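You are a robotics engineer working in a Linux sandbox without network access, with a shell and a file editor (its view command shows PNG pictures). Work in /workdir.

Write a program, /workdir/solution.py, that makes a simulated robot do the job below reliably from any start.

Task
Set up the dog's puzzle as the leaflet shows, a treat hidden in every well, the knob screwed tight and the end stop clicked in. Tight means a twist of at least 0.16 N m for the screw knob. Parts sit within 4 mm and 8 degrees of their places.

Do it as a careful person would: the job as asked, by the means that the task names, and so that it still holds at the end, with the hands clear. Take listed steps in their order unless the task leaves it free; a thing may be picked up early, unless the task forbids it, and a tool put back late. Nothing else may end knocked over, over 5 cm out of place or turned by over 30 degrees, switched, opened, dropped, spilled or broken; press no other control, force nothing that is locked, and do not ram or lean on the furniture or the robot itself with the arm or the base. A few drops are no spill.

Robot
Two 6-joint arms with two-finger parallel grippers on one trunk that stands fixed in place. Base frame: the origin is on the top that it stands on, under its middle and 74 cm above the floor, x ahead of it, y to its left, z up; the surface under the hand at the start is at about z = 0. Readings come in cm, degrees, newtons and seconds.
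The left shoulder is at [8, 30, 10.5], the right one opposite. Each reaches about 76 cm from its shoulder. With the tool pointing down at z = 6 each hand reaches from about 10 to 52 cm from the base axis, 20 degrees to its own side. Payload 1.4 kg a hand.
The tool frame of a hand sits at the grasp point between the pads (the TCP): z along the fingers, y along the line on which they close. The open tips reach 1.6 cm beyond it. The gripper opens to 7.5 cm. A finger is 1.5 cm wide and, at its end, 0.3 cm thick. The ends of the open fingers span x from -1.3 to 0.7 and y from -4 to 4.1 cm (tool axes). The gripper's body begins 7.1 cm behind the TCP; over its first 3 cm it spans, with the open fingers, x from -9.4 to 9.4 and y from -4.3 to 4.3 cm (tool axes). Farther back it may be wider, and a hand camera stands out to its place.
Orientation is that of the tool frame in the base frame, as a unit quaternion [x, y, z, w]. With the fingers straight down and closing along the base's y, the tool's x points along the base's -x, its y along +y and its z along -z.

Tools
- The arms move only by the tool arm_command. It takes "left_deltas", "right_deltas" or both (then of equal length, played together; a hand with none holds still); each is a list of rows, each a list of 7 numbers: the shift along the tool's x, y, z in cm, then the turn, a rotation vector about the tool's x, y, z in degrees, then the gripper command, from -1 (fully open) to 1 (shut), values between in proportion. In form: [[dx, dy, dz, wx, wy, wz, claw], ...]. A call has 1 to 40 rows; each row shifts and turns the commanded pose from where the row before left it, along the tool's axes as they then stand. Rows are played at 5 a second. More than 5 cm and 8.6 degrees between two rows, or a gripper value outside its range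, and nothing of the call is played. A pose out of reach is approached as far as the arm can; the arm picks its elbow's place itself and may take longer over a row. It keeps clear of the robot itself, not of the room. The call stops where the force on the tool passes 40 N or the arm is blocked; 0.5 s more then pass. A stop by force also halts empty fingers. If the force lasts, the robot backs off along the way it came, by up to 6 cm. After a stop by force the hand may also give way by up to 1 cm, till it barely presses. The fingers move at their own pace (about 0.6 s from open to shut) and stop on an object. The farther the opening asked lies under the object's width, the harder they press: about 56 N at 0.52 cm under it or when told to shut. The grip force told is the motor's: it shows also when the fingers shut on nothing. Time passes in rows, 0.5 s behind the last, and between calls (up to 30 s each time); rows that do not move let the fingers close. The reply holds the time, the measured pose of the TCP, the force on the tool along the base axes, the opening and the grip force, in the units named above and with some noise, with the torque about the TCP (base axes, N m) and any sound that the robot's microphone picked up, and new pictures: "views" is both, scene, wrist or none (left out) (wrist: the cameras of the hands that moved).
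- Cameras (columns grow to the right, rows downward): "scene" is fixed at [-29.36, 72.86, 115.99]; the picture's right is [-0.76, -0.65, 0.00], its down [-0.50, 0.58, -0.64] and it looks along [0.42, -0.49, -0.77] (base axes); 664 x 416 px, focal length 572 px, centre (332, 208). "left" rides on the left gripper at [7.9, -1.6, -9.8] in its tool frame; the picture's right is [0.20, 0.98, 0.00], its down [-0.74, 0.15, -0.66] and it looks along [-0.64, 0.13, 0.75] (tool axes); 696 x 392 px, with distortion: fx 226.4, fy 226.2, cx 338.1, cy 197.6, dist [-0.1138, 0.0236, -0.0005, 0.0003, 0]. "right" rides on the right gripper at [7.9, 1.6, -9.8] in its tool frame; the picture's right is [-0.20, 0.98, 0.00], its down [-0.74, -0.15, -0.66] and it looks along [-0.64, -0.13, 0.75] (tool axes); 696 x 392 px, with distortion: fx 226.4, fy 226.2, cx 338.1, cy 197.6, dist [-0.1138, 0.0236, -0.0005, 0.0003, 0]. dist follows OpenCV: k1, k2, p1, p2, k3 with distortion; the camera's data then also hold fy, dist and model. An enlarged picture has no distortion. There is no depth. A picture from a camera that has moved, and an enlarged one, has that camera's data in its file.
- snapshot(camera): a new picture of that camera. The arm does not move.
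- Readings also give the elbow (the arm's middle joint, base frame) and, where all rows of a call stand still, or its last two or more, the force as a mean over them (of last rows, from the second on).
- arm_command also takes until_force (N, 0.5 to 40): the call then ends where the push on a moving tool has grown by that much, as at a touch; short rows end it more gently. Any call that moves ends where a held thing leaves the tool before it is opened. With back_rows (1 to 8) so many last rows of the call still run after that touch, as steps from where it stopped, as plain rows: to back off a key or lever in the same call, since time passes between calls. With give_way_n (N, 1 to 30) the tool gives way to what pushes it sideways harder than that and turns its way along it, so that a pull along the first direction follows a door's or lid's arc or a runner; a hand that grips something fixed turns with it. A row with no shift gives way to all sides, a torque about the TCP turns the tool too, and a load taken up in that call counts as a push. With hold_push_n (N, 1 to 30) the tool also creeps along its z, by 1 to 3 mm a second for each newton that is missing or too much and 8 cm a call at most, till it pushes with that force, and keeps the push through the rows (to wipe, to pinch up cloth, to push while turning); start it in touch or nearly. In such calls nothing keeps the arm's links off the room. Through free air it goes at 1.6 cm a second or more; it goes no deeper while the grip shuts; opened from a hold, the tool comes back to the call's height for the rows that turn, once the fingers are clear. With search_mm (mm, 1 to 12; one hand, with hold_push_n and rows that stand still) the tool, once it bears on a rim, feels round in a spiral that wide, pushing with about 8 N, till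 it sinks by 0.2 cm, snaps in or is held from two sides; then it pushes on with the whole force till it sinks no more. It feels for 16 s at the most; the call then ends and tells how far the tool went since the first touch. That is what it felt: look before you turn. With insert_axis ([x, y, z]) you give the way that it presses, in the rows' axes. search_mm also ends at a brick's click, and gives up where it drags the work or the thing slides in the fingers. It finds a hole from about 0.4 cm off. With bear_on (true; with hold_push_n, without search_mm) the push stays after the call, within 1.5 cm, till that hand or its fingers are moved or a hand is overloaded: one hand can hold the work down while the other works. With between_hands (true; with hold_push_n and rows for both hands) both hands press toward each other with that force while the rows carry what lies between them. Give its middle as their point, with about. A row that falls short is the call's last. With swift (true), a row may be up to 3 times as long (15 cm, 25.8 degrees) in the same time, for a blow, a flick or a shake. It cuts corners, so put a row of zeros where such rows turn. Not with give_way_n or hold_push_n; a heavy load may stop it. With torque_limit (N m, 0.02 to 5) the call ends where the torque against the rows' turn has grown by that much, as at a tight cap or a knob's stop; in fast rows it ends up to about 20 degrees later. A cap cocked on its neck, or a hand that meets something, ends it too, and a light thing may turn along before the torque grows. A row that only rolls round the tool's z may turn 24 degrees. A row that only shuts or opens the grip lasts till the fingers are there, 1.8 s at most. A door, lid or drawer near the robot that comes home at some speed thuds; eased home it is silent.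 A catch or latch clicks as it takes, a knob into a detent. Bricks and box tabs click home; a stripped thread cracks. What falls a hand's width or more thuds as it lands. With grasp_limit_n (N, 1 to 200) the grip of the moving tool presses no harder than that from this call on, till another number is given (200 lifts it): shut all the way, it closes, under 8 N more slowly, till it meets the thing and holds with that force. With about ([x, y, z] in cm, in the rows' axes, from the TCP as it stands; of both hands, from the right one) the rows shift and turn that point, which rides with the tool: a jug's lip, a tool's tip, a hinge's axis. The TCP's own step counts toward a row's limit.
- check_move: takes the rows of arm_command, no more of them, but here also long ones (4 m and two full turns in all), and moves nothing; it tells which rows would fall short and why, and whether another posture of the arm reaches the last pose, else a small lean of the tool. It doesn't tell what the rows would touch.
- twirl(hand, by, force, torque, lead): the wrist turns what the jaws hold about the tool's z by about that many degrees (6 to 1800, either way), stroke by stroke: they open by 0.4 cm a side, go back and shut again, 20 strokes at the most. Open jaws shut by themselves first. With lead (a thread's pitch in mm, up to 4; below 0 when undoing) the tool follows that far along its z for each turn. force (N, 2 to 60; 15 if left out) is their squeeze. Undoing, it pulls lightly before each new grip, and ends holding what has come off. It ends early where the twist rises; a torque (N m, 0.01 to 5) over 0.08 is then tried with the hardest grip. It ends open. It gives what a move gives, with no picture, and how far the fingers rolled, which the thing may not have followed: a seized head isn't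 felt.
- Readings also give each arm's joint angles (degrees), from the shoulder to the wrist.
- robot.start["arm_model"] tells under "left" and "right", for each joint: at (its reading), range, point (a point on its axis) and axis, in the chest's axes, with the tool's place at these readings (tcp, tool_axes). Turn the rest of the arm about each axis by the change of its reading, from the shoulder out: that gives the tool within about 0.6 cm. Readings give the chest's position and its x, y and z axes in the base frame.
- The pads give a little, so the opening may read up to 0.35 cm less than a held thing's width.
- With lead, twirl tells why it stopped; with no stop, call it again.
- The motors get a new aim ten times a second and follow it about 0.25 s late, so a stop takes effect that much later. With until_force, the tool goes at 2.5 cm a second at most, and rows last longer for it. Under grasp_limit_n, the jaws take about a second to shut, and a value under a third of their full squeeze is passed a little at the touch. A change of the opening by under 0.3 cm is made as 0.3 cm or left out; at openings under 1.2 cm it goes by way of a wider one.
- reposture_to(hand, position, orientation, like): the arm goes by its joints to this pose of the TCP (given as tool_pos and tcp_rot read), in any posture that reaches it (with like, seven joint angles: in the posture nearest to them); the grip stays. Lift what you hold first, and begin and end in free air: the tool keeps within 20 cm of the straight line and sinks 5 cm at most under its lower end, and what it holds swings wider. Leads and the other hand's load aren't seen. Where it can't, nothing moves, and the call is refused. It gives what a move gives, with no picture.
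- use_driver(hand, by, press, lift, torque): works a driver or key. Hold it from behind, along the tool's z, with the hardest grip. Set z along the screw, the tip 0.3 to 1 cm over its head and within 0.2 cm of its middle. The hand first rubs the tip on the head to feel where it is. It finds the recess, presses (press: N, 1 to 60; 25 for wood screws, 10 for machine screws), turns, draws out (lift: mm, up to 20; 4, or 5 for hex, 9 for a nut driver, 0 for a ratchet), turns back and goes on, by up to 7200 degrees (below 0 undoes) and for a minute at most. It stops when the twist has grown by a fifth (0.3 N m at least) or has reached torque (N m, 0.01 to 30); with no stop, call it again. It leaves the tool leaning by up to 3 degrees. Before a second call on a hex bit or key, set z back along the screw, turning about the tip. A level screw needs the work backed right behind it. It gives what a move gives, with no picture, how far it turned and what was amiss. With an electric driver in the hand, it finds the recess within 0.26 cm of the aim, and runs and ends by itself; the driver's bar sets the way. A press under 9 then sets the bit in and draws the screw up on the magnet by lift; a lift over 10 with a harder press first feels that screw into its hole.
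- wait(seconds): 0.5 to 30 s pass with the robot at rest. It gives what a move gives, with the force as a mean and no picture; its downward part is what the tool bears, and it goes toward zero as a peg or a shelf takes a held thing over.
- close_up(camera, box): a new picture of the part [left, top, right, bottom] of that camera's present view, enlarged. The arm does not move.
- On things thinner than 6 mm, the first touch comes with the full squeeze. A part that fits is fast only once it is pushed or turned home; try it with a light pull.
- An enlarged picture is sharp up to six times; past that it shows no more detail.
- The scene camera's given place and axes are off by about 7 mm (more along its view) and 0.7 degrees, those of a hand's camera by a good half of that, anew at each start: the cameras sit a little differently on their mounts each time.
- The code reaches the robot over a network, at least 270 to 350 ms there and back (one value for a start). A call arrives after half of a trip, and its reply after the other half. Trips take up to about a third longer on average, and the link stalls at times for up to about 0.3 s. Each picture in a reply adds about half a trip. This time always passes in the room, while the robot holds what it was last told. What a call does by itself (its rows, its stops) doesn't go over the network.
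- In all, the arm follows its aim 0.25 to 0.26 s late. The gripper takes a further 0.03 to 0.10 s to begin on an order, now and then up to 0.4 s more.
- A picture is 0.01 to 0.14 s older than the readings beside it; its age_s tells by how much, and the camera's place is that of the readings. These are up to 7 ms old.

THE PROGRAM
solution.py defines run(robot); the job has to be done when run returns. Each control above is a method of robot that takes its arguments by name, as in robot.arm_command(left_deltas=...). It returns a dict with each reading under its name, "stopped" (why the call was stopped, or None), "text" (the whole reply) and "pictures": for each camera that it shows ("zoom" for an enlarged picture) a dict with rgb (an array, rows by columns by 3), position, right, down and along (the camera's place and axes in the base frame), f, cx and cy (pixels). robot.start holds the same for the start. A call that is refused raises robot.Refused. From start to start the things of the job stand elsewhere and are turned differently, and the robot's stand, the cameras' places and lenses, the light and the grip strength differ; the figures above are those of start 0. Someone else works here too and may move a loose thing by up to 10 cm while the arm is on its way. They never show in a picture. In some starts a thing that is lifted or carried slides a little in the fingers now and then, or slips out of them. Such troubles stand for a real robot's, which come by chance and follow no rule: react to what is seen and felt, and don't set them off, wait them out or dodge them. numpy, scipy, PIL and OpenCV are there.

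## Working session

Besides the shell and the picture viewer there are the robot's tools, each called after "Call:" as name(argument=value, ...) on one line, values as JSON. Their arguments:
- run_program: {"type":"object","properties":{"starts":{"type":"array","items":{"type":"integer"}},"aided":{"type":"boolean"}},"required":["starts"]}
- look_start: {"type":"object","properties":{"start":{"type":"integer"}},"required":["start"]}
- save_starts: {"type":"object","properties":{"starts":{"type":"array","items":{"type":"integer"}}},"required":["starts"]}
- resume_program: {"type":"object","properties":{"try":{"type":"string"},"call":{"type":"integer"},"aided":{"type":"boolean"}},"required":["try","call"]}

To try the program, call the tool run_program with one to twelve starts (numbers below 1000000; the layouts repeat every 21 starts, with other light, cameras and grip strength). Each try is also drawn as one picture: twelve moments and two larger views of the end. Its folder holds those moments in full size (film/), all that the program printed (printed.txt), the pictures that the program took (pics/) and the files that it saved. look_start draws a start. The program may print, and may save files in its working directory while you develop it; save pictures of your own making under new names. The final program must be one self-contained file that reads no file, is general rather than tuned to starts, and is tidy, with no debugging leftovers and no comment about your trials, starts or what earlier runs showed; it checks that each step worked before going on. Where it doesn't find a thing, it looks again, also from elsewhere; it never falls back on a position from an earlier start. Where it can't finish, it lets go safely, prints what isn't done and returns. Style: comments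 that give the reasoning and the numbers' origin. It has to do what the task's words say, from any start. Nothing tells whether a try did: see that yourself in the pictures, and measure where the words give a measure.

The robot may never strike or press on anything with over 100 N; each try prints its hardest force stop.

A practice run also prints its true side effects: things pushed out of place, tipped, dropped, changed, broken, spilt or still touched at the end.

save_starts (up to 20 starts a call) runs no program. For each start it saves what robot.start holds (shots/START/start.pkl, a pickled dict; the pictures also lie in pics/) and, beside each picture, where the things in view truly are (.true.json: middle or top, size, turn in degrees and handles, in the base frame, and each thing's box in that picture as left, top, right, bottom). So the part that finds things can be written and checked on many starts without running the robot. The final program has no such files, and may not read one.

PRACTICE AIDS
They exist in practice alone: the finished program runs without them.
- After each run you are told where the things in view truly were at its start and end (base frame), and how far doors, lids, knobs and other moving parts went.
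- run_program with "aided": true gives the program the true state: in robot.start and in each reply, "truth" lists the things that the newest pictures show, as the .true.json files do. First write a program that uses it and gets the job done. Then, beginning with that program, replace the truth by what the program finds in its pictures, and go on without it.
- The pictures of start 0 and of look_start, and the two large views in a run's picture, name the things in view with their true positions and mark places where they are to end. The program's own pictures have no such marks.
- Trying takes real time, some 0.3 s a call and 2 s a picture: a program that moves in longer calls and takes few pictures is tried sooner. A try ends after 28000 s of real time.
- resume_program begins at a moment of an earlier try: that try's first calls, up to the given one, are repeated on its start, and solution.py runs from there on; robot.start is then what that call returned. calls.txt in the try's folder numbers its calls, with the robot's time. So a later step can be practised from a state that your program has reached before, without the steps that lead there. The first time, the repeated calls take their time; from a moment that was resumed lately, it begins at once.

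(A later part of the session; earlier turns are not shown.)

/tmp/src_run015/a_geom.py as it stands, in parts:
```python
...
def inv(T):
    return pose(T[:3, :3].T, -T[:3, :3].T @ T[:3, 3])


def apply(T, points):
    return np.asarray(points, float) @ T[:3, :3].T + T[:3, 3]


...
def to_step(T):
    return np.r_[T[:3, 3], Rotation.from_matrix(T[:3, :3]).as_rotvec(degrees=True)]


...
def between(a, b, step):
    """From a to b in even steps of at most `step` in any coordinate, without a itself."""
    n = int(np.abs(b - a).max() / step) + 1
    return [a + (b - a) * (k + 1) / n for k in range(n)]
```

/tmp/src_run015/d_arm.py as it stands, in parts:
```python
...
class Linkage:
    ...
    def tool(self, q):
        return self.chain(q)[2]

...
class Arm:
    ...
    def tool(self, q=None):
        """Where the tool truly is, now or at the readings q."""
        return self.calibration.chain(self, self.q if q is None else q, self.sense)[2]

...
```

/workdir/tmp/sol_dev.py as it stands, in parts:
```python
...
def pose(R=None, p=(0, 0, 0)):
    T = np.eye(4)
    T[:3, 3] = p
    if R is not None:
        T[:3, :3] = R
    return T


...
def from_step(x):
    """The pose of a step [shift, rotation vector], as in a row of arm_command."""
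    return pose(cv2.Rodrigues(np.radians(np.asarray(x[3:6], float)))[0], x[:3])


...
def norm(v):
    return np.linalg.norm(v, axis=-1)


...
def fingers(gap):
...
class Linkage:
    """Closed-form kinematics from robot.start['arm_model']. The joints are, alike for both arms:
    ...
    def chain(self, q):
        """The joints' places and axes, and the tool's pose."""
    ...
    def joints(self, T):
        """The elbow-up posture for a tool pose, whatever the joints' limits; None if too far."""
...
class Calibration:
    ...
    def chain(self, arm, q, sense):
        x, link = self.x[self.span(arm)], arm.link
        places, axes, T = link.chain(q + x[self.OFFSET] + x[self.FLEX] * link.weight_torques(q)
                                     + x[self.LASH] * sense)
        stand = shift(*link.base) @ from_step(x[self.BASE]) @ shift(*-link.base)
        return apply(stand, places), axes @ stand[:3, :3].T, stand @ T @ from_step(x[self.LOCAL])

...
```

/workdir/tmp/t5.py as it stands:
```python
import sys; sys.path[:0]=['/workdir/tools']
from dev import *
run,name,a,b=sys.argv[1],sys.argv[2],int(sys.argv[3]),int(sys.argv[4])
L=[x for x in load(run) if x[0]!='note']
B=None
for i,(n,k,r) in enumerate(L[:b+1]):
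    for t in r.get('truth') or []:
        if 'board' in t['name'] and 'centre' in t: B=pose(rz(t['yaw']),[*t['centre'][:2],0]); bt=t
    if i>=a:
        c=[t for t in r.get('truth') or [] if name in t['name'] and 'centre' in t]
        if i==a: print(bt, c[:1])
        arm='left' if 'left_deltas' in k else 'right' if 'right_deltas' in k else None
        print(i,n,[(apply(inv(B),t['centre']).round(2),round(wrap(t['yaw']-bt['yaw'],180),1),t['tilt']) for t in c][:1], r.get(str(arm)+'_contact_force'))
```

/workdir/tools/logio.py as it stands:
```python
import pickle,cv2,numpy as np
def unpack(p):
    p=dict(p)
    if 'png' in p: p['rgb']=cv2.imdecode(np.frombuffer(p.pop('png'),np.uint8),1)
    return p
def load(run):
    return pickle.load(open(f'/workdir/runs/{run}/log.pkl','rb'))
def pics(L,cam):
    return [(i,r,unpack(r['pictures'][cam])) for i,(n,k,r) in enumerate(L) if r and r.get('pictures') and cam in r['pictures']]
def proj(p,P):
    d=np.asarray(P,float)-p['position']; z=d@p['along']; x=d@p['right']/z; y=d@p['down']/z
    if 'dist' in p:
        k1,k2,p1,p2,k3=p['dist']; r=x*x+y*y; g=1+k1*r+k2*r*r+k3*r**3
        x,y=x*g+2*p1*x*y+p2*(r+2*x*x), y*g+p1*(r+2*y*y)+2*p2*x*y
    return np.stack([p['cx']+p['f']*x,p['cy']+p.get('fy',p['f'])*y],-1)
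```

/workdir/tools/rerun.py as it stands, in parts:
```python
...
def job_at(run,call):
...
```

```bash
cd /workdir && head -18 runs/017_start2/printed.txt | cut -c1-160; ls runs/017_start2 runs/015_start2; python3 tmp/t5.py 015_start2 "knob" 530 580 | head -20; python3 - <<'E'
import sys; sys.path.insert(0,'/workdir/tools')
from logio import *
L=load('015_start2')
names={}
for n,k,r in L:
    for t in (r or {}).get('truth') or []: names[t['name']]=t
for n,t in names.items(): print(t)
E
```

```text
grip j 90.9 pos [28.77, 34.5, 8.26] M [-0.09, 0.14, -0.13] F [2.7, 1.8, 2.0] gap 3.06 43.5 None None
1 j 90.7 pos [28.76, 34.54, 8.27] M [0.04, -0.04, -0.03] F [-0.6, -2.2, 1.1] gap 3.06 43.9 None None
2 j 90.5 pos [28.75, 34.52, 8.28] M [0.0, -0.01, 0.15] F [-2.3, -1.7, 0.1] gap 3.06 43.8 None None
3 j 90.4 pos [28.76, 34.51, 8.28] M [0.05, -0.01, 0.31] F [-2.9, -2.1, 0.0] gap 3.06 43.9 None None
4 j 90.4 pos [28.75, 34.5, 8.29] M [0.1, 0.04, 0.4] F [-2.3, -2.2, -1.0] gap 3.06 43.4 None None
5 j 89.7 pos [28.76, 34.5, 8.29] M [0.14, 0.08, 0.49] F [-1.4, -2.4, 0.1] gap 3.08 45.4 None None
6 j 89.2 pos [28.78, 34.43, 8.31] M [0.15, -0.02, 0.55] F [-3.2, -2.2, -0.2] gap 3.08 44.8 None None
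7 j 88.0 pos [28.78, 34.47, 8.31] M [0.1, 0.21, 0.51] F [-0.9, -3.4, -0.6] gap 3.08 46.1 None None
8 j 87.7 pos [28.79, 34.44, 8.31] M [0.01, 0.31, 0.58] F [-0.5, -2.6, -0.1] gap 3.08 45.4 None None
9 j 87.4 pos [28.79, 34.43, 8.32] M [0.21, -0.4, 0.86] F [-3.9, -3.4, -0.4] gap 3.1 46.0 None None
10 j 87.1 pos [28.8, 34.41, 8.31] M [0.07, -0.01, 0.85] F [-1.8, -2.5, 0.1] gap 3.08 45.3 None None
11 j 86.8 pos [28.79, 34.4, 8.32] M [0.03, 0.1, 0.89] F [-1.7, -3.1, 0.1] gap 3.08 45.4 None None
12 j 84.1 pos [28.79, 34.38, 8.32] M [0.03, 0.2, 0.62] F [-1.3, -1.9, 0.1] gap 3.06 43.8 None None
13 j 82.5 pos [28.79, 34.38, 8.34] M [0.03, 0.17, 0.55] F [-1.3, -3.2, -0.5] gap 3.06 44.2 None None
14 j 81.5 pos [28.77, 34.36, 8.32] M [-0.04, 0.2, 0.5] F [-1.6, -1.8, 0.2] gap 3.08 44.6 None None
15 j 80.6 pos [28.77, 34.37, 8.33] M [0.03, 0.01, 0.59] F [-2.1, -1.1, -0.3] gap 3.08 44.7 None None
16 j 79.7 pos [28.77, 34.38, 8.34] M [-0.01, 0.01, 0.63] F [-2.9, -1.4, 1.0] gap 3.08 44.2 None None
17 j 79.0 pos [28.77, 34.38, 8.35] M [0.02, -0.09, 0.66] F [-3.9, -1.4, -0.7] gap 3.08 45.0 None None
runs/015_start2:
calls.txt
dbg
dbg.txt
film
film.png
log.pkl
pics
printed.txt
solution.py

runs/017_start2:
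calls.txt
film
film.png
printed.txt
solution.py
{'name': 'dog puzzle board', 'centre': [28.5, 25.0, 3.9], 'size': [38.0, 20.0, 7.9], 'yaw': -90.0, 'tilt': 0, 'foot_top_z': [0.0, 7.9]} []
530 arm_command [] [1.7, 0.7, 0.0]
531 arm_command [] [1.6, 0.9, 0.7]
532 arm_command [] [-0.5, 0.0, -1.0]
533 arm_command [] [2.2, 0.6, -0.3]
534 arm_command [] [-2.5, -1.3, -1.3]
535 arm_command [] [1.2, -0.1, -0.7]
536 arm_command [] [-2.9, -0.9, -0.6]
537 arm_command [] [-2.7, -1.1, 0.3]
538 arm_command [] [1.6, 0.8, 1.4]
539 arm_command [] [1.9, 1.4, 1.3]
540 arm_command [] [0.6, -0.1, 0.2]
541 arm_command [] [0.3, -0.7, -0.5]
542 snapshot [] None
543 close_up [] None
544 arm_command [] [-5.9, -1.8, -1.9]
545 snapshot [] None
546 close_up [] None
547 arm_command [] [0.5, 0.1, 1.8]
548 arm_command [] [0.6, -0.2, -0.2]
{'name': 'dog puzzle board', 'centre': [28.5, 25.0, 3.9], 'size': [38.0, 20.0, 7.9], 'yaw': -90.0, 'tilt': 0, 'foot_top_z': [0.0, 7.9]}
{'name': 'bone shaped treat', 'centre': [33.9, 9.7, 1.9], 'size': [3.4, 1.9, 1.4], 'yaw': 87.0, 'tilt': 0, 'foot_top_z': [1.2, 2.6]}
{'name': 'red stopper', 'centre': [33.6, 22.0, 4.7], 'size': [5.1, 5.1, 3.9], 'yaw': -82.0, 'tilt': 0, 'foot_top_z': [2.7, 6.6]}
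{'name': 'green stopper', 'centre': [33.7, 15.7, 4.7], 'size': [5.1, 5.1, 3.9], 'yaw': -165.0, 'tilt': 0, 'foot_top_z': [2.7, 6.6]}
{'name': 'yellow stopper', 'centre': [33.7, 9.4, 4.7], 'size': [5.1, 5.1, 3.9], 'yaw': -1.0, 'tilt': 0, 'foot_top_z': [2.7, 6.6]}
{'name': 'blue slide', 'centre': [23.8, 21.0, 4.9], 'size': [5.4, 5.0, 3.2], 'yaw': -90.0, 'tilt': 0, 'foot_top_z': [3.3, 6.5]}
{'name': 'orange slide', 'centre': [23.7, 15.6, 4.9], 'size': [5.4, 5.0, 3.2], 'yaw': -90.0, 'tilt': 0, 'foot_top_z': [3.3, 6.5]}
{'name': 'spacer ring', 'centre': [28.6, 34.8, 3.6], 'size': [3.2, 3.0, 0.5], 'yaw': -64.0, 'tilt': 0, 'foot_top_z': [3.3, 3.8]}
{'name': 'puzzle disc', 'centre': [28.5, 34.9, 5.2], 'size': [15.2, 15.2, 2.8], 'yaw': -91.0, 'tilt': 0, 'foot_top_z': [3.8, 6.6]}
```

```bash
cd /workdir && cat > tmp/t18.py <<'E'
import sys; sys.path.insert(0,'/workdir/tools')
from dev import *
def series(run):
    L=[e for e in load(run) if e[0]!='note']; st=L[0][2]
    link={n:Linkage(st,n) for n in('left','right')}
    rp=lambda r,n:pose(Rotation.from_quat(r[n+'_tcp_rot']).as_matrix(),r[n+'_tool_pos'])
    C={n:rp(st,n) for n in link}
    for i,(name,k,r) in enumerate(L):
        for n in link:
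            if n+'_deltas' not in k: continue
            q=link[n].joints(rp(r,n))
            for row in k[n+'_deltas']: C[n]=C[n]@from_step(row[:6])
            if r['stopped']: C[n]=rp(r,n)
            a=link[n].joints(C[n])
            if q is None or a is None: continue
            pl,ax,T=link[n].chain(q); F=np.array(r[n+'_contact_force']); M=np.array(r[n+'_torque'])
            tau=(ax*(np.cross((T[:3,3]-pl)/100,F)+M)).sum(1)
            yield i,n,q,a-q,-tau,F,M,(C[n]-rp(r,n))[:3,3]
if __name__=='__main__':
  for i,n,q,d,tau,F,M,e in series(sys.argv[1]):
    if int(sys.argv[2])<=i<=int(sys.argv[3]): print(i,'lead',d.round(2),'tau',tau.round(2),'F',F,'e',e.round(2))
E
python3 tmp/t18.py 015_start11 372 386; python3 tmp/t18.py 015_start11 408 415
```

```text
372 lead [ 0.06 -1.14  1.06 -0.9   0.03 -0.3 ] tau [ 0.78  0.76  1.7   1.64 -0.18  0.01] F [ 1.2 -6.9  1.4] e [ 0.04 -0.03  0.53]
373 lead [ 0.04 -0.67 -0.27 -0.08  0.02 -0.33] tau [-0.44 -0.61 -0.06  0.3   0.19 -0.11] F [ 1.5 -1.3 -1.2] e [ 0.06 -0.13  0.75]
374 lead [ 0.03  0.1   0.27 -0.46  0.08 -0.11] tau [ 0.03  0.48  1.11  1.08  0.01 -0.01] F [ 1.6 -4.2  0.9] e [ 0.03 -0.09 -0.18]
375 lead [ 0.06  0.2   0.86 -0.65  0.01  0.3 ] tau [-0.16 -0.66 -1.28 -1.18  0.06 -0.01] F [-1.5  4.6 -1.2] e [ 0.06  0.06 -0.58]
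376 lead [ 0.09 -0.41  0.93 -1.04  0.12  0.48] tau [ 0.09 -1.27 -1.54 -1.08 -0.05 -0.  ] F [-1.6  3.7 -2.3] e [ 0.12 -0.07 -0.04]
377 lead [ 0.09  2.97  2.45 -3.27  0.13  0.3 ] tau [ 0.46  5.05  2.55 -0.17 -0.14  0.09] F [-1.9  2.2 10.7] e [ 0.08 -0.02 -3.62]
378 lead [ 0.05  4.86  2.48 -4.2   0.14  0.3 ] tau [0.15 7.83 4.65 0.49 0.02 0.02] F [-0.7  0.8 16.5] e [ 0.07 -0.1  -5.2 ]
379 lead [ 0.    5.65  3.24 -5.4   0.08  0.23] tau [-0.44  6.84  2.12 -1.73  0.19 -0.05] F [-3.   9.9 15.2] e [ 0.04 -0.11 -6.17]
380 lead [-0.12 -0.04  0.68 -0.29 -0.01  0.24] tau [-0.06 -1.75 -2.56 -2.01  0.04 -0.04] F [-2.7  7.2 -3.6] e [-0.12  0.07 -0.31]
381 lead [-0.36  0.21  0.58 -0.59  0.1  -0.07] tau [ 0.    0.33  0.37  0.03  0.02 -0.03] F [0.  0.1 1.4] e [ 0.13 -0.21 -0.34]
383 lead [-0.37  0.55  0.15 -0.58 -0.06 -0.4 ] tau [-0.63  0.63  0.84  0.24  0.35 -0.09] F [-1.3  1.8  2.3] e [ 0.23 -0.04 -0.29]
384 lead [-0.3   1.14  0.5  -1.11  0.16 -0.41] tau [-0.33  1.25  1.   -0.07  0.15 -0.08] F [-1.7 -0.2  5. ] e [ 0.21 -0.11 -0.71]
385 lead [-0.3   0.63  0.47 -0.74  0.16 -0.41] tau [-0.07  0.76  0.72 -0.    0.03 -0.1 ] F [-0.6  0.1  3.2] e [ 0.17 -0.17 -0.48]
386 lead [-0.29  0.57  0.53 -0.74  0.17 -0.4 ] tau [-0.16  0.9   0.95  0.19  0.06 -0.09] F [-0.6  0.5  3.2] e [ 0.15 -0.19 -0.48]
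408 lead [-0.04 -0.17  1.41 -1.07  0.13 -0.13] tau [ 0.17 -1.2  -2.35 -2.28 -0.04  0.13] F [-3.7  8.7 -2.1] e [-0.09 -0.01 -0.49]
409 lead [-0.07 -1.02  3.04 -2.23 -0.   -0.07] tau [-0.46  2.25  2.74  1.98  0.17 -0.18] F [ 3.7 -7.   4.3] e [-0.1   0.07 -0.5 ]
410 lead [ 0.01  0.24  0.21 -0.16 -0.18  0.32] tau [ 0.43 -1.08 -1.73 -1.52 -0.13  0.14] F [-3.   5.4 -2. ] e [ 0.07  0.03 -0.31]
411 lead [-0.08 -0.87  0.94 -0.51  0.04  0.27] tau [-0.35  1.52  2.43  2.04  0.17 -0.17] F [ 3.6 -7.5  2.6] e [-0.09  0.04  0.31]
412 lead [-0.01  2.22  2.34 -2.98 -0.4   0.21] tau [-0.77  5.99  4.73  1.77  0.14 -0.12] F [ 3.4 -4.7 12.1] e [ 0.15 -0.04 -2.94]
413 lead [-0.08  4.7   2.96 -4.4  -0.6   0.4 ] tau [ 0.2   8.15  5.06  0.78 -0.12  0.01] F [-0.2 -0.5 17. ] e [ 0.13  0.   -5.32]
414 lead [-0.08  5.94  2.81 -4.85 -0.55  0.58] tau [-0.48  9.18  5.21  0.31 -0.    0.02] F [ 0.1  2.4 19.4] e [ 0.15 -0.03 -6.28]
415 lead [-0.16 -0.09  0.76 -0.43 -0.37  0.32] tau [ 0.2  -0.92 -2.02 -1.95 -0.1   0.17] F [-3.2  7.2 -1.9] e [-0.04  0.05 -0.3 ]
```

```bash
cd /workdir && python3 - <<'E'
import sys; sys.path.insert(0,'/workdir/tools')
from logio import *
L=load('015_start11'); st=L[0][2]
open('exp/e7.py','w').write('''
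MODEL=%r
def run(robot):
    n='left'; link=Linkage(MODEL,n)
    rp=lambda r:pose(Rotation.from_quat(r[n+'_tcp_rot']).as_matrix(),r[n+'_tool_pos'])
    np.set_printoptions(suppress=True,precision=2,linewidth=200)
    q0=link.joints(rp(robot.start)); aim=q0+np.array([0.09,-0.41,0.93,-1.04,0.12,0.48])
    K=np.array([1.4,1.4,1.4,.17,.17,.13])
    for F in (4,8,8,12,16,20,24,28,32,0):
        pl,ax,T=link.chain(q0); foot=apply(T,[0,0,0.9])-[0,0,2.5]
        tau=(ax*np.cross((foot-pl)/100,[0,0,-F])).sum(1); want=q0+tau/K
        rows=[]; last=aim
        for a in between(aim,want,.7):
            rows.append([*map(float,to_step(inv(link.tool(last))@link.tool(a))),1.0]); last=a
        aim=want
        r=robot.arm_command(left_deltas=rows+[[0]*6+[1.0]]*3); q=link.joints(rp(r))
        print(F,'lead',aim-q,'moved',q-q0,'pos',(rp(r)-link.tool(q0))[:3,3],'F',r.get('left_mean force',r['left_contact_force']),r['left_torque'],r.get('heard'),r['stopped'])
''' % {'arm_model':st['arm_model'],'chest position':st['chest position']})
E
cat src/a_geom.py src/b_parts.py src/c_vision.py src/d_arm.py exp/e7.py > solution.py
```

```text
(no output)
```

Call:
resume_program(try="015_start11", call=376)

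```text
start 11: the program ran to its end; ended at 827 s after 10 calls; force stops 0; side effects: puzzle stop is still touched; picture: runs/018_start11/film.png
truly, at the start (base frame, cm): dog puzzle board middle [30.3, -4.0, 3.9], turned -90.0 degrees; bone shaped treat middle [27.0, -28.5, 1.1], turned 1.0 degrees; bone shaped treat middle [27.3, -33.4, 1.1], turned 7.0 degrees; bone shaped treat middle [27.6, -38.3, 1.1], turned -1.0 degrees; bone shaped treat middle [27.8, -43.2, 1.1], turned -4.0 degrees; bone shaped treat middle [32.4, -28.2, 1.1], turned 12.0 degrees; bone shaped treat middle [32.7, -33.1, 1.1], turned 4.0 degrees; bone shaped treat middle [33.0, -38.0, 1.1], turned 6.0 degrees; bone shaped treat middle [33.2, -42.9, 1.1], turned 5.0 degrees; red stopper middle [15.1, -13.9, 2.0], turned -90.0 degrees; green stopper middle [17.7, -30.6, 2.0], turned -43.0 degrees; yellow stopper middle [43.5, -51.2, 2.0], turned -127.0 degrees; blue slide middle [37.3, 21.7, 1.6], turned 67.0 degrees; orange slide middle [60.4, 28.3, 1.6], turned -131.0 degrees; spacer ring middle [46.3, -4.3, 2.3], turned -82.0 degrees; puzzle disc middle [30.6, 37.5, 1.4], turned -94.0 degrees
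truly, at the end (base frame, cm): dog puzzle board middle [30.3, -4.0, 3.9], turned -90.0 degrees; bone shaped treat middle [28.0, 10.0, 1.9], turned 91.0 degrees; bone shaped treat middle [27.7, 1.5, 1.9], turned 91.0 degrees; yellow stopper middle [35.4, -19.6, 4.7], turned -82.0 degrees; blue slide middle [25.5, -7.9, 4.9], turned 90.0 degrees; orange slide middle [25.4, -13.3, 4.9], turned 90.0 degrees; spacer ring middle [46.3, -4.3, 2.3], turned -82.0 degrees; puzzle disc middle [30.6, 37.5, 1.4], turned -94.0 degrees; locking peg middle [5.3, 9.1, 2.3], turned 124.0 degrees; screw knob middle [48.5, -31.5, 1.0], turned -95.0 degrees; end stop middle [25.4, -18.2, 4.2], turned 31.0 degrees; biscuit tray middle [30.1, -35.7, 0.5], turned -87.0 degrees; peg holder middle [45.5, 1.6, 1.2], turned -82.0 degrees; leaflet middle [61.5, -0.7, 13.3], turned -90.0 degrees
4 lead [ 0.05  1.06  0.69  1.75  0.07 -0.05] moved [-0.05  0.4   0.21 -0.2   0.02  0.04] pos [-0.05  0.   -0.45] F [0.67, -1.5, 1.54] [0.0, 0.05, -0.04] None None
8 lead [0.1  2.22 1.71 3.22 0.14 0.06] moved [-0.1   0.7   0.1  -0.11  0.02 -0.08] pos [-0.11 -0.01 -0.66] F [-2.17, 6.3, 2.92] [-0.12, -0.04, -0.03] None None
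8 lead [0.1  2.22 1.71 3.22 0.14 0.06] moved [-0.1   0.7   0.1  -0.11  0.02 -0.08] pos [-0.11 -0.01 -0.66] F [-1.7, 5.2, 3.34] [-0.13, -0.01, 0.01] None None
12 lead [ 0.16  3.39  2.98  4.26  0.03 -0.11] moved [-0.16  0.99 -0.27  0.4   0.22  0.06] pos [-0.24  0.04 -0.77] F [-0.9, 2.62, 7.89] [-0.08, 0.04, -0.02] None None
16 lead [ 0.15  4.86  3.66  5.75  0.08 -0.06] moved [-0.15  0.97 -0.04  0.46  0.26  0.  ] pos [-0.28  0.14 -0.88] F [0.27, -0.22, 12.74] [0.03, 0.07, -0.01] None None
20 lead [ 0.02  6.24  4.5   7.26  0.01 -0.01] moved [-0.02  1.05  0.02  0.51  0.41 -0.06] pos [-0.23  0.21 -0.99] F [0.02, -1.21, 16.83] [-0.02, 0.01, 0.03] None None
24 lead [0.17 7.67 4.83 9.06 0.02 0.05] moved [-0.17  1.08  0.6   0.25  0.48 -0.13] pos [-0.42  0.26 -1.3 ] F [0.9, -1.83, 20.16] [0.0, 0.07, -0.01] snap None
28 lead [ 0.11  9.27  5.16 10.95  0.02 -0.  ] moved [-0.11  0.94  1.17 -0.09  0.56 -0.1 ] pos [-0.42  0.33 -1.45] F [1.41, -3.81, 24.51] [0.04, 0.11, -0.03] None None
32 lead [ 0.1   9.91  6.46 12.06 -0.12 -0.11] moved [-0.1   1.75  0.78  0.36  0.78 -0.01] pos [-0.5   0.41 -2.  ] F [0.56, -0.86, 25.17] [0.02, 0.02, -0.04] None None
0 lead [ 0.04 -1.02  0.55 -0.15 -0.08  0.3 ] moved [-0.04  1.02 -0.55  0.15  0.08 -0.3 ] pos [-0.05 -0.11 -0.62] F [-2.96, 8.1, -5.67] [-0.3, 0.06, -0.04] None None
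```

```bash
cd /workdir; for s in 2 8 10 11; do echo == $s; awk '/GOAL red stopper/,/GOAL blue slide/' runs/015_start$s/dbg.txt | grep "sink\|RIM\|SEAT" | cut -c1-140; awk '/GOAL locking peg/,/END/' runs/015_start$s/dbg.txt | grep "sink\|RIM\|SEAT" | cut -c1-140; done
```

```text
== 2
[235 565]     sink to 0.70 got 2.61 off [ 0.   -0.06] F [ 3. -1. 15.] gap 2.27
[235 565]     RIM red stopper 3.3 missed 0 IN [0.06 0.01]
[236 567]     sink to 0.70 got 2.61 off [ 0.02 -0.04] F [ 3. -1. 15.] gap 2.27
[241 572]     SEAT red stopper 84/121 [0.01 0.04 0.01 1.   0.09 0.  ] filled 0.9837274 disc 1.00 of 51
[256 601]     sink to 0.70 got 2.65 off [ 0.12 -0.05] F [ 1.  0. 13.] gap 2.25
[256 601]     RIM green stopper 3.3 missed 0 IN [0.05 0.12]
[257 603]     sink to 0.70 got 2.65 off [ 0.05 -0.05] F [-1.  2. 12.] gap 2.25
[262 608]     SEAT green stopper 121/145 [0.   0.06 0.01 0.45 0.12 0.  ] filled 0.97603303 disc 0.98 of 51
[277 644]     sink to 0.70 got 2.63 off [0.04 0.06] F [4. 4. 6.] gap 2.27
[277 644]     RIM yellow stopper 3.3 missed 0 IN [-0.06  0.04]
[278 646]     sink to 0.70 got 2.55 off [0.06 0.04] F [-2. -5.  4.] gap 2.27
[283 650]     SEAT yellow stopper 117/140 [0.05 0.01 0.01 0.47 0.51 0.  ] filled 0.9585131 disc 0.95 of 51
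[560 1324]     sink to 3.90 got 3.99 off [0.09 0.02] F [ 1. -1.  2.] gap 1.67
[560 1324]     RIM locking peg 4.8 missed 0 IN [-0.02  0.09]
[565 1331]     sink to 1.90 got 3.29 off [0.33 0.06] F [ 4.  1. 14.] gap 1.67
[570 1338]     sink to 1.90 got 2.09 off [ 0.16 -0.02] F [ 1. -0.  2.] gap 1.67
[570 1338]     RIM locking peg 3.3 missed 1 [-0.06  0.32] IN [0.02 0.16]
[571 1340]     sink to 1.50 got 2.05 off [ 0.08 -0.02] F [1. 1. 5.] gap 1.67
[576 1344]     SEAT locking peg 122/148 [0.02 0.02 0.09 0.78 0.42 0.  ] filled 0.75334406 disc 0.32 of 51
== 8
[214 502]     sink to 0.70 got 2.58 off [0.09 0.05] F [ 1.  0. 15.] gap 2.25
[214 502]     RIM red stopper 3.3 missed 0 IN [-0.05  0.09]
[215 505]     sink to 0.70 got 2.63 off [0.08 0.01] F [-0. -0. 15.] gap 2.25
[220 509]     SEAT red stopper 131/151 [0.06 0.06 0.01 0.09 0.38 0.  ] filled 0.99571264 disc 1.00 of 51
[235 540]     sink to 0.70 got 2.54 off [0.13 0.  ] F [-1.  0. 16.] gap 2.23
[235 540]     RIM green stopper 3.3 missed 0 IN [-0.01  0.13]
[236 542]     sink to 0.70 got 2.58 off [ 0.09 -0.02] F [-1. -0. 17.] gap 2.23
[241 546]     SEAT green stopper 133/152 [0.05 0.06 0.01 0.24 0.01 0.  ] filled 0.98692423 disc 1.00 of 51
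[255 578]     sink to 0.70 got 2.51 off [ 0.09 -0.  ] F [ 2. -1. 16.] gap 2.28
[255 578]     RIM yellow stopper 3.3 missed 0 IN [-0.    0.09]
[256 581]     sink to 0.70 got 2.48 off [ 0.06 -0.  ] F [ 3. -1. 16.] gap 2.28
[261 585]     SEAT yellow stopper 92/126 [0.03 0.03 0.02 1.56 0.14 0.  ] filled 0.98101145 disc 0.99 of 51
== 10
[237 521]     sink to 0.70 got 2.69 off [-0.03 -0.03] F [3. 4. 7.] gap 2.24
[237 521]     RIM red stopper 3.3 missed 0 IN [ 0.03 -0.03]
[238 523]     sink to 0.70 got 2.64 off [-0.04 -0.01] F [-0. -2.  8.] gap 2.24
[243 528]     SEAT red stopper 139/156 [0.08 0.04 0.09 0.28 0.56 0.  ] filled 0.99587065 disc 1.00 of 51
[259 560]     sink to 0.70 got 2.58 off [-0.06  0.02] F [3. 6. 8.] gap 2.24
[259 560]     RIM green stopper 3.3 missed 0 IN [-0.02 -0.06]
[260 563]     sink to 0.70 got 2.54 off [-0.    0.03] F [0. 0. 8.] gap 2.24
[265 567]     SEAT green stopper 127/150 [0.02 0.03 0.02 0.58 0.41 0.  ] filled 0.97549826 disc 0.99 of 51
[281 596]     sink to 0.70 got 2.55 off [0.02 0.05] F [ 2.  1. 12.] gap 2.24
[281 596]     RIM yellow stopper 3.3 missed 0 IN [-0.05  0.02]
[282 598]     sink to 0.70 got 2.54 off [-0.    0.06] F [ 3.  2. 12.] gap 2.24
[287 603]     SEAT yellow stopper 123/144 [0.09 0.04 0.   0.26 0.26 0.  ] filled 0.9733851 disc 0.97 of 51
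[569 1308]     sink to 3.90 got 4.13 off [ 0.1  -0.09] F [1. 0. 2.] gap 1.68
[569 1308]     RIM locking peg 4.8 missed 0 IN [0.08 0.11]
[574 1315]     sink to 1.90 got 2.12 off [-0.    0.01] F [ 0. -0.  3.] gap 1.68
[574 1315]     RIM locking peg 3.3 missed 0 IN [-0.01 -0.  ]
[575 1316]     sink to 1.50 got 2.02 off [-0.02 -0.  ] F [ 0. -1.  6.] gap 1.68
[580 1321]     SEAT locking peg 141/150 [0.02 0.02 0.07 0.72 0.16 0.  ] filled 0.76262057 disc 0.31 of 51
== 11
[220 485]     sink to 0.70 got 2.54 off [-0.08 -0.02] F [ 3.  4. 11.] gap 2.28
[220 485]     RIM red stopper 3.3 missed 0 IN [ 0.02 -0.08]
[221 488]     sink to 0.70 got 2.57 off [-0.04  0.  ] F [ 3.  3. 10.] gap 2.28
[226 492]     SEAT red stopper 80/124 [0.03 0.05 0.   1.13 0.15 0.  ] filled 0.9841861 disc 1.00 of 51
[239 520]     sink to 0.70 got 2.51 off [0.08 0.11] F [ 5.  1. 12.] gap 2.26
[239 520]     RIM green stopper 3.3 missed 0 IN [-0.11  0.08]
[240 522]     sink to 0.70 got 2.51 off [0.05 0.04] F [ 4.  2. 12.] gap 2.26
[245 526]     SEAT green stopper 82/119 [0.04 0.   0.03 1.55 0.51 0.  ] filled 0.9827755 disc 1.00 of 51
[262 558]     sink to 0.70 got 2.55 off [0.12 0.05] F [ 2.  1. 14.] gap 2.24
[262 558]     RIM yellow stopper 3.3 missed 0 IN [-0.06  0.12]
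[263 561]     sink to 0.70 got 2.56 off [0.08 0.04] F [-0.  1. 14.] gap 2.24
[268 565]     SEAT yellow stopper 124/149 [0.04 0.08 0.   0.27 0.13 0.  ] filled 0.9889909 disc 0.99 of 51
[938 2248]     sink to 3.90 got 4.18 off [ 0.07 -0.17] F [-0.  1.  2.] gap 1.66
[938 2248]     RIM locking peg 4.8 missed 0 IN [0.17 0.07]
[943 2256]     sink to 1.90 got 2.01 off [0.05 0.04] F [ 0. -1.  2.] gap 1.66
[943 2256]     RIM locking peg 3.3 missed 0 IN [-0.04  0.05]
[944 2257]     sink to 1.50 got 1.96 off [-0.02 -0.01] F [ 2. -3.  7.] gap 1.66
[949 2261]     SEAT locking peg 150/166 [0.04 0.07 0.13 0.05 0.1  0.  ] filled 0.716203 disc 0.27 of 51
```

```bash
cd /workdir && cat > tmp/t19.py <<'E'
from why import *
job=job_at('015_start4',109); w=job.world; arm=job.arms[1]
T=inv(w.board)@arm.tool(); print(T.round(2)); 
for gap in (1.85,2.35):
    pts=np.array([p for piece in fingers(gap) for a,b in itertools.combinations(piece,2) for p in between(a,b,.05)])
    P=apply(T,pts)
    for k,f in enumerate(FITTINGS):
        d=np.maximum(f.min(0)-P,P-f.max(0)).max(1); 
        if d.min()<.5: print(gap,k,f.min(0),f.max(0),'%.2f'%d.min(),P[d.argmin()])
    low=P[P[:,2]<TOP]; r=norm(low[:,:2]-WELLS[3]); print(gap,'well',r.max(),low[r.argmax()])
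E
PYTHONPATH=tmp:$PYTHONPATH python3 tmp/t19.py; sed -n 128,146p runs/015_start4/dbg.txt | cut -c1-170
```

```text
ended Stop() 110
[[ 1.    0.01  0.01  4.05]
 [ 0.01 -1.   -0.   -4.76]
 [ 0.01  0.   -1.    3.83]
 [ 0.    0.    0.    1.  ]]
1.85 0 [ 0.4 -8.1  3.3] [ 1.27 -1.3   4.6 ] 0.10 [ 1.375 -3.403  4.698]
1.85 4 [ 1.27 -8.1   4.2 ] [12.2  -6.67  4.6 ] 0.27 [ 4.759 -6.404  4.822]
1.85 6 [ 1.27 -2.73  4.2 ] [12.2 -1.3  4.6] 0.36 [ 4.725 -3.088  4.92 ]
1.85 well 1.825389172174864 [ 2.721 -6.002  3.275]
2.35 0 [ 0.4 -8.1  3.3] [ 1.27 -1.3   4.6 ] 0.10 [ 1.372 -3.153  4.698]
2.35 4 [ 1.27 -8.1   4.2 ] [12.2  -6.67  4.6 ] 0.05 [ 4.763 -6.621  4.624]
2.35 6 [ 1.27 -2.73  4.2 ] [12.2 -1.3  4.6] 0.14 [ 4.724 -2.871  4.722]
2.35 well 2.0097439478638077 [ 2.723 -6.252  3.275]
[93 266]   plan treat [ 21.9 -50.4   0.4] tilt 0 ('right', 'cost 1.6 lean 0') None
[95 274]     update 157/157 surprise 1.8 [ 0.02  0.02 -0.04  0.03 -0.03  0.04]
[96 274]     measure #11 treat 153/166 step [-0.02 -0.04 -0.25  0.01 -0.02  1.53] z 0.15 vs truth (array([-0.88, -0.03, -0.27]), 0.5, 0)
[96 274]     blend [ 0.06 -0.02  0.03  0.   -0.   -0.  ] surprise 0.7
[96 274]   plan treat [ 21.9 -50.3   0. ] tilt 0 ('right', 'cost 2.7 lean 0') None
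[98 279]     align [-0.08  0.04 -0.14]
[100 283]     grip (0, 4) gap 1.85 force 5.8
[103 291]     update 232/255 surprise 2.5 [ 0.01  0.05  0.04  0.03 -0.03 -0.03]
[104 291]     update 71/80 surprise 2.9 [ 0.    0.01  0.01  0.12  0.05 -0.02]
[104 291]     measure #12 treat 72/92 step [ 0.12 -0.05  0.03 -0.45 -2.43 -0.86] z 5.40 vs truth (array([-0.99,  0.24, -0.42]), -0.7, 0)
[104 291]     blend [ 0.1  -0.04  0.05 -0.07 -0.48 -0.79] surprise 6.8
[106 295]     align [0.01 0.02 0.04]
[107 297]     sink to 2.40 got 2.47 off [-0.02  0.05] F [ 0. -1.  1.] gap 1.85
[107 297]     RIM treat 3.3 missed 0 IN [-0.05 -0.02]
[108 298]     sink to 1.70 got 1.70 off [-0.01  0.02] F [1. 0. 3.] gap 1.85
[108 298]     release at [ 3.95 -4.72  1.7 ] [1. 0. 3.]
[110 300]     SAID {'stopped': 'stopped in row 2 (right hand): the force on the tool passed its limit at 40 N (the readings are from after the stop); the commanded pose i
[111 302]     grip (2.35,) gap 2.35 force 0.0
[113 303]     update 251/283 surprise 0.6 [ 0.   -0.02 -0.01 -0.04  0.   -0.03]
```

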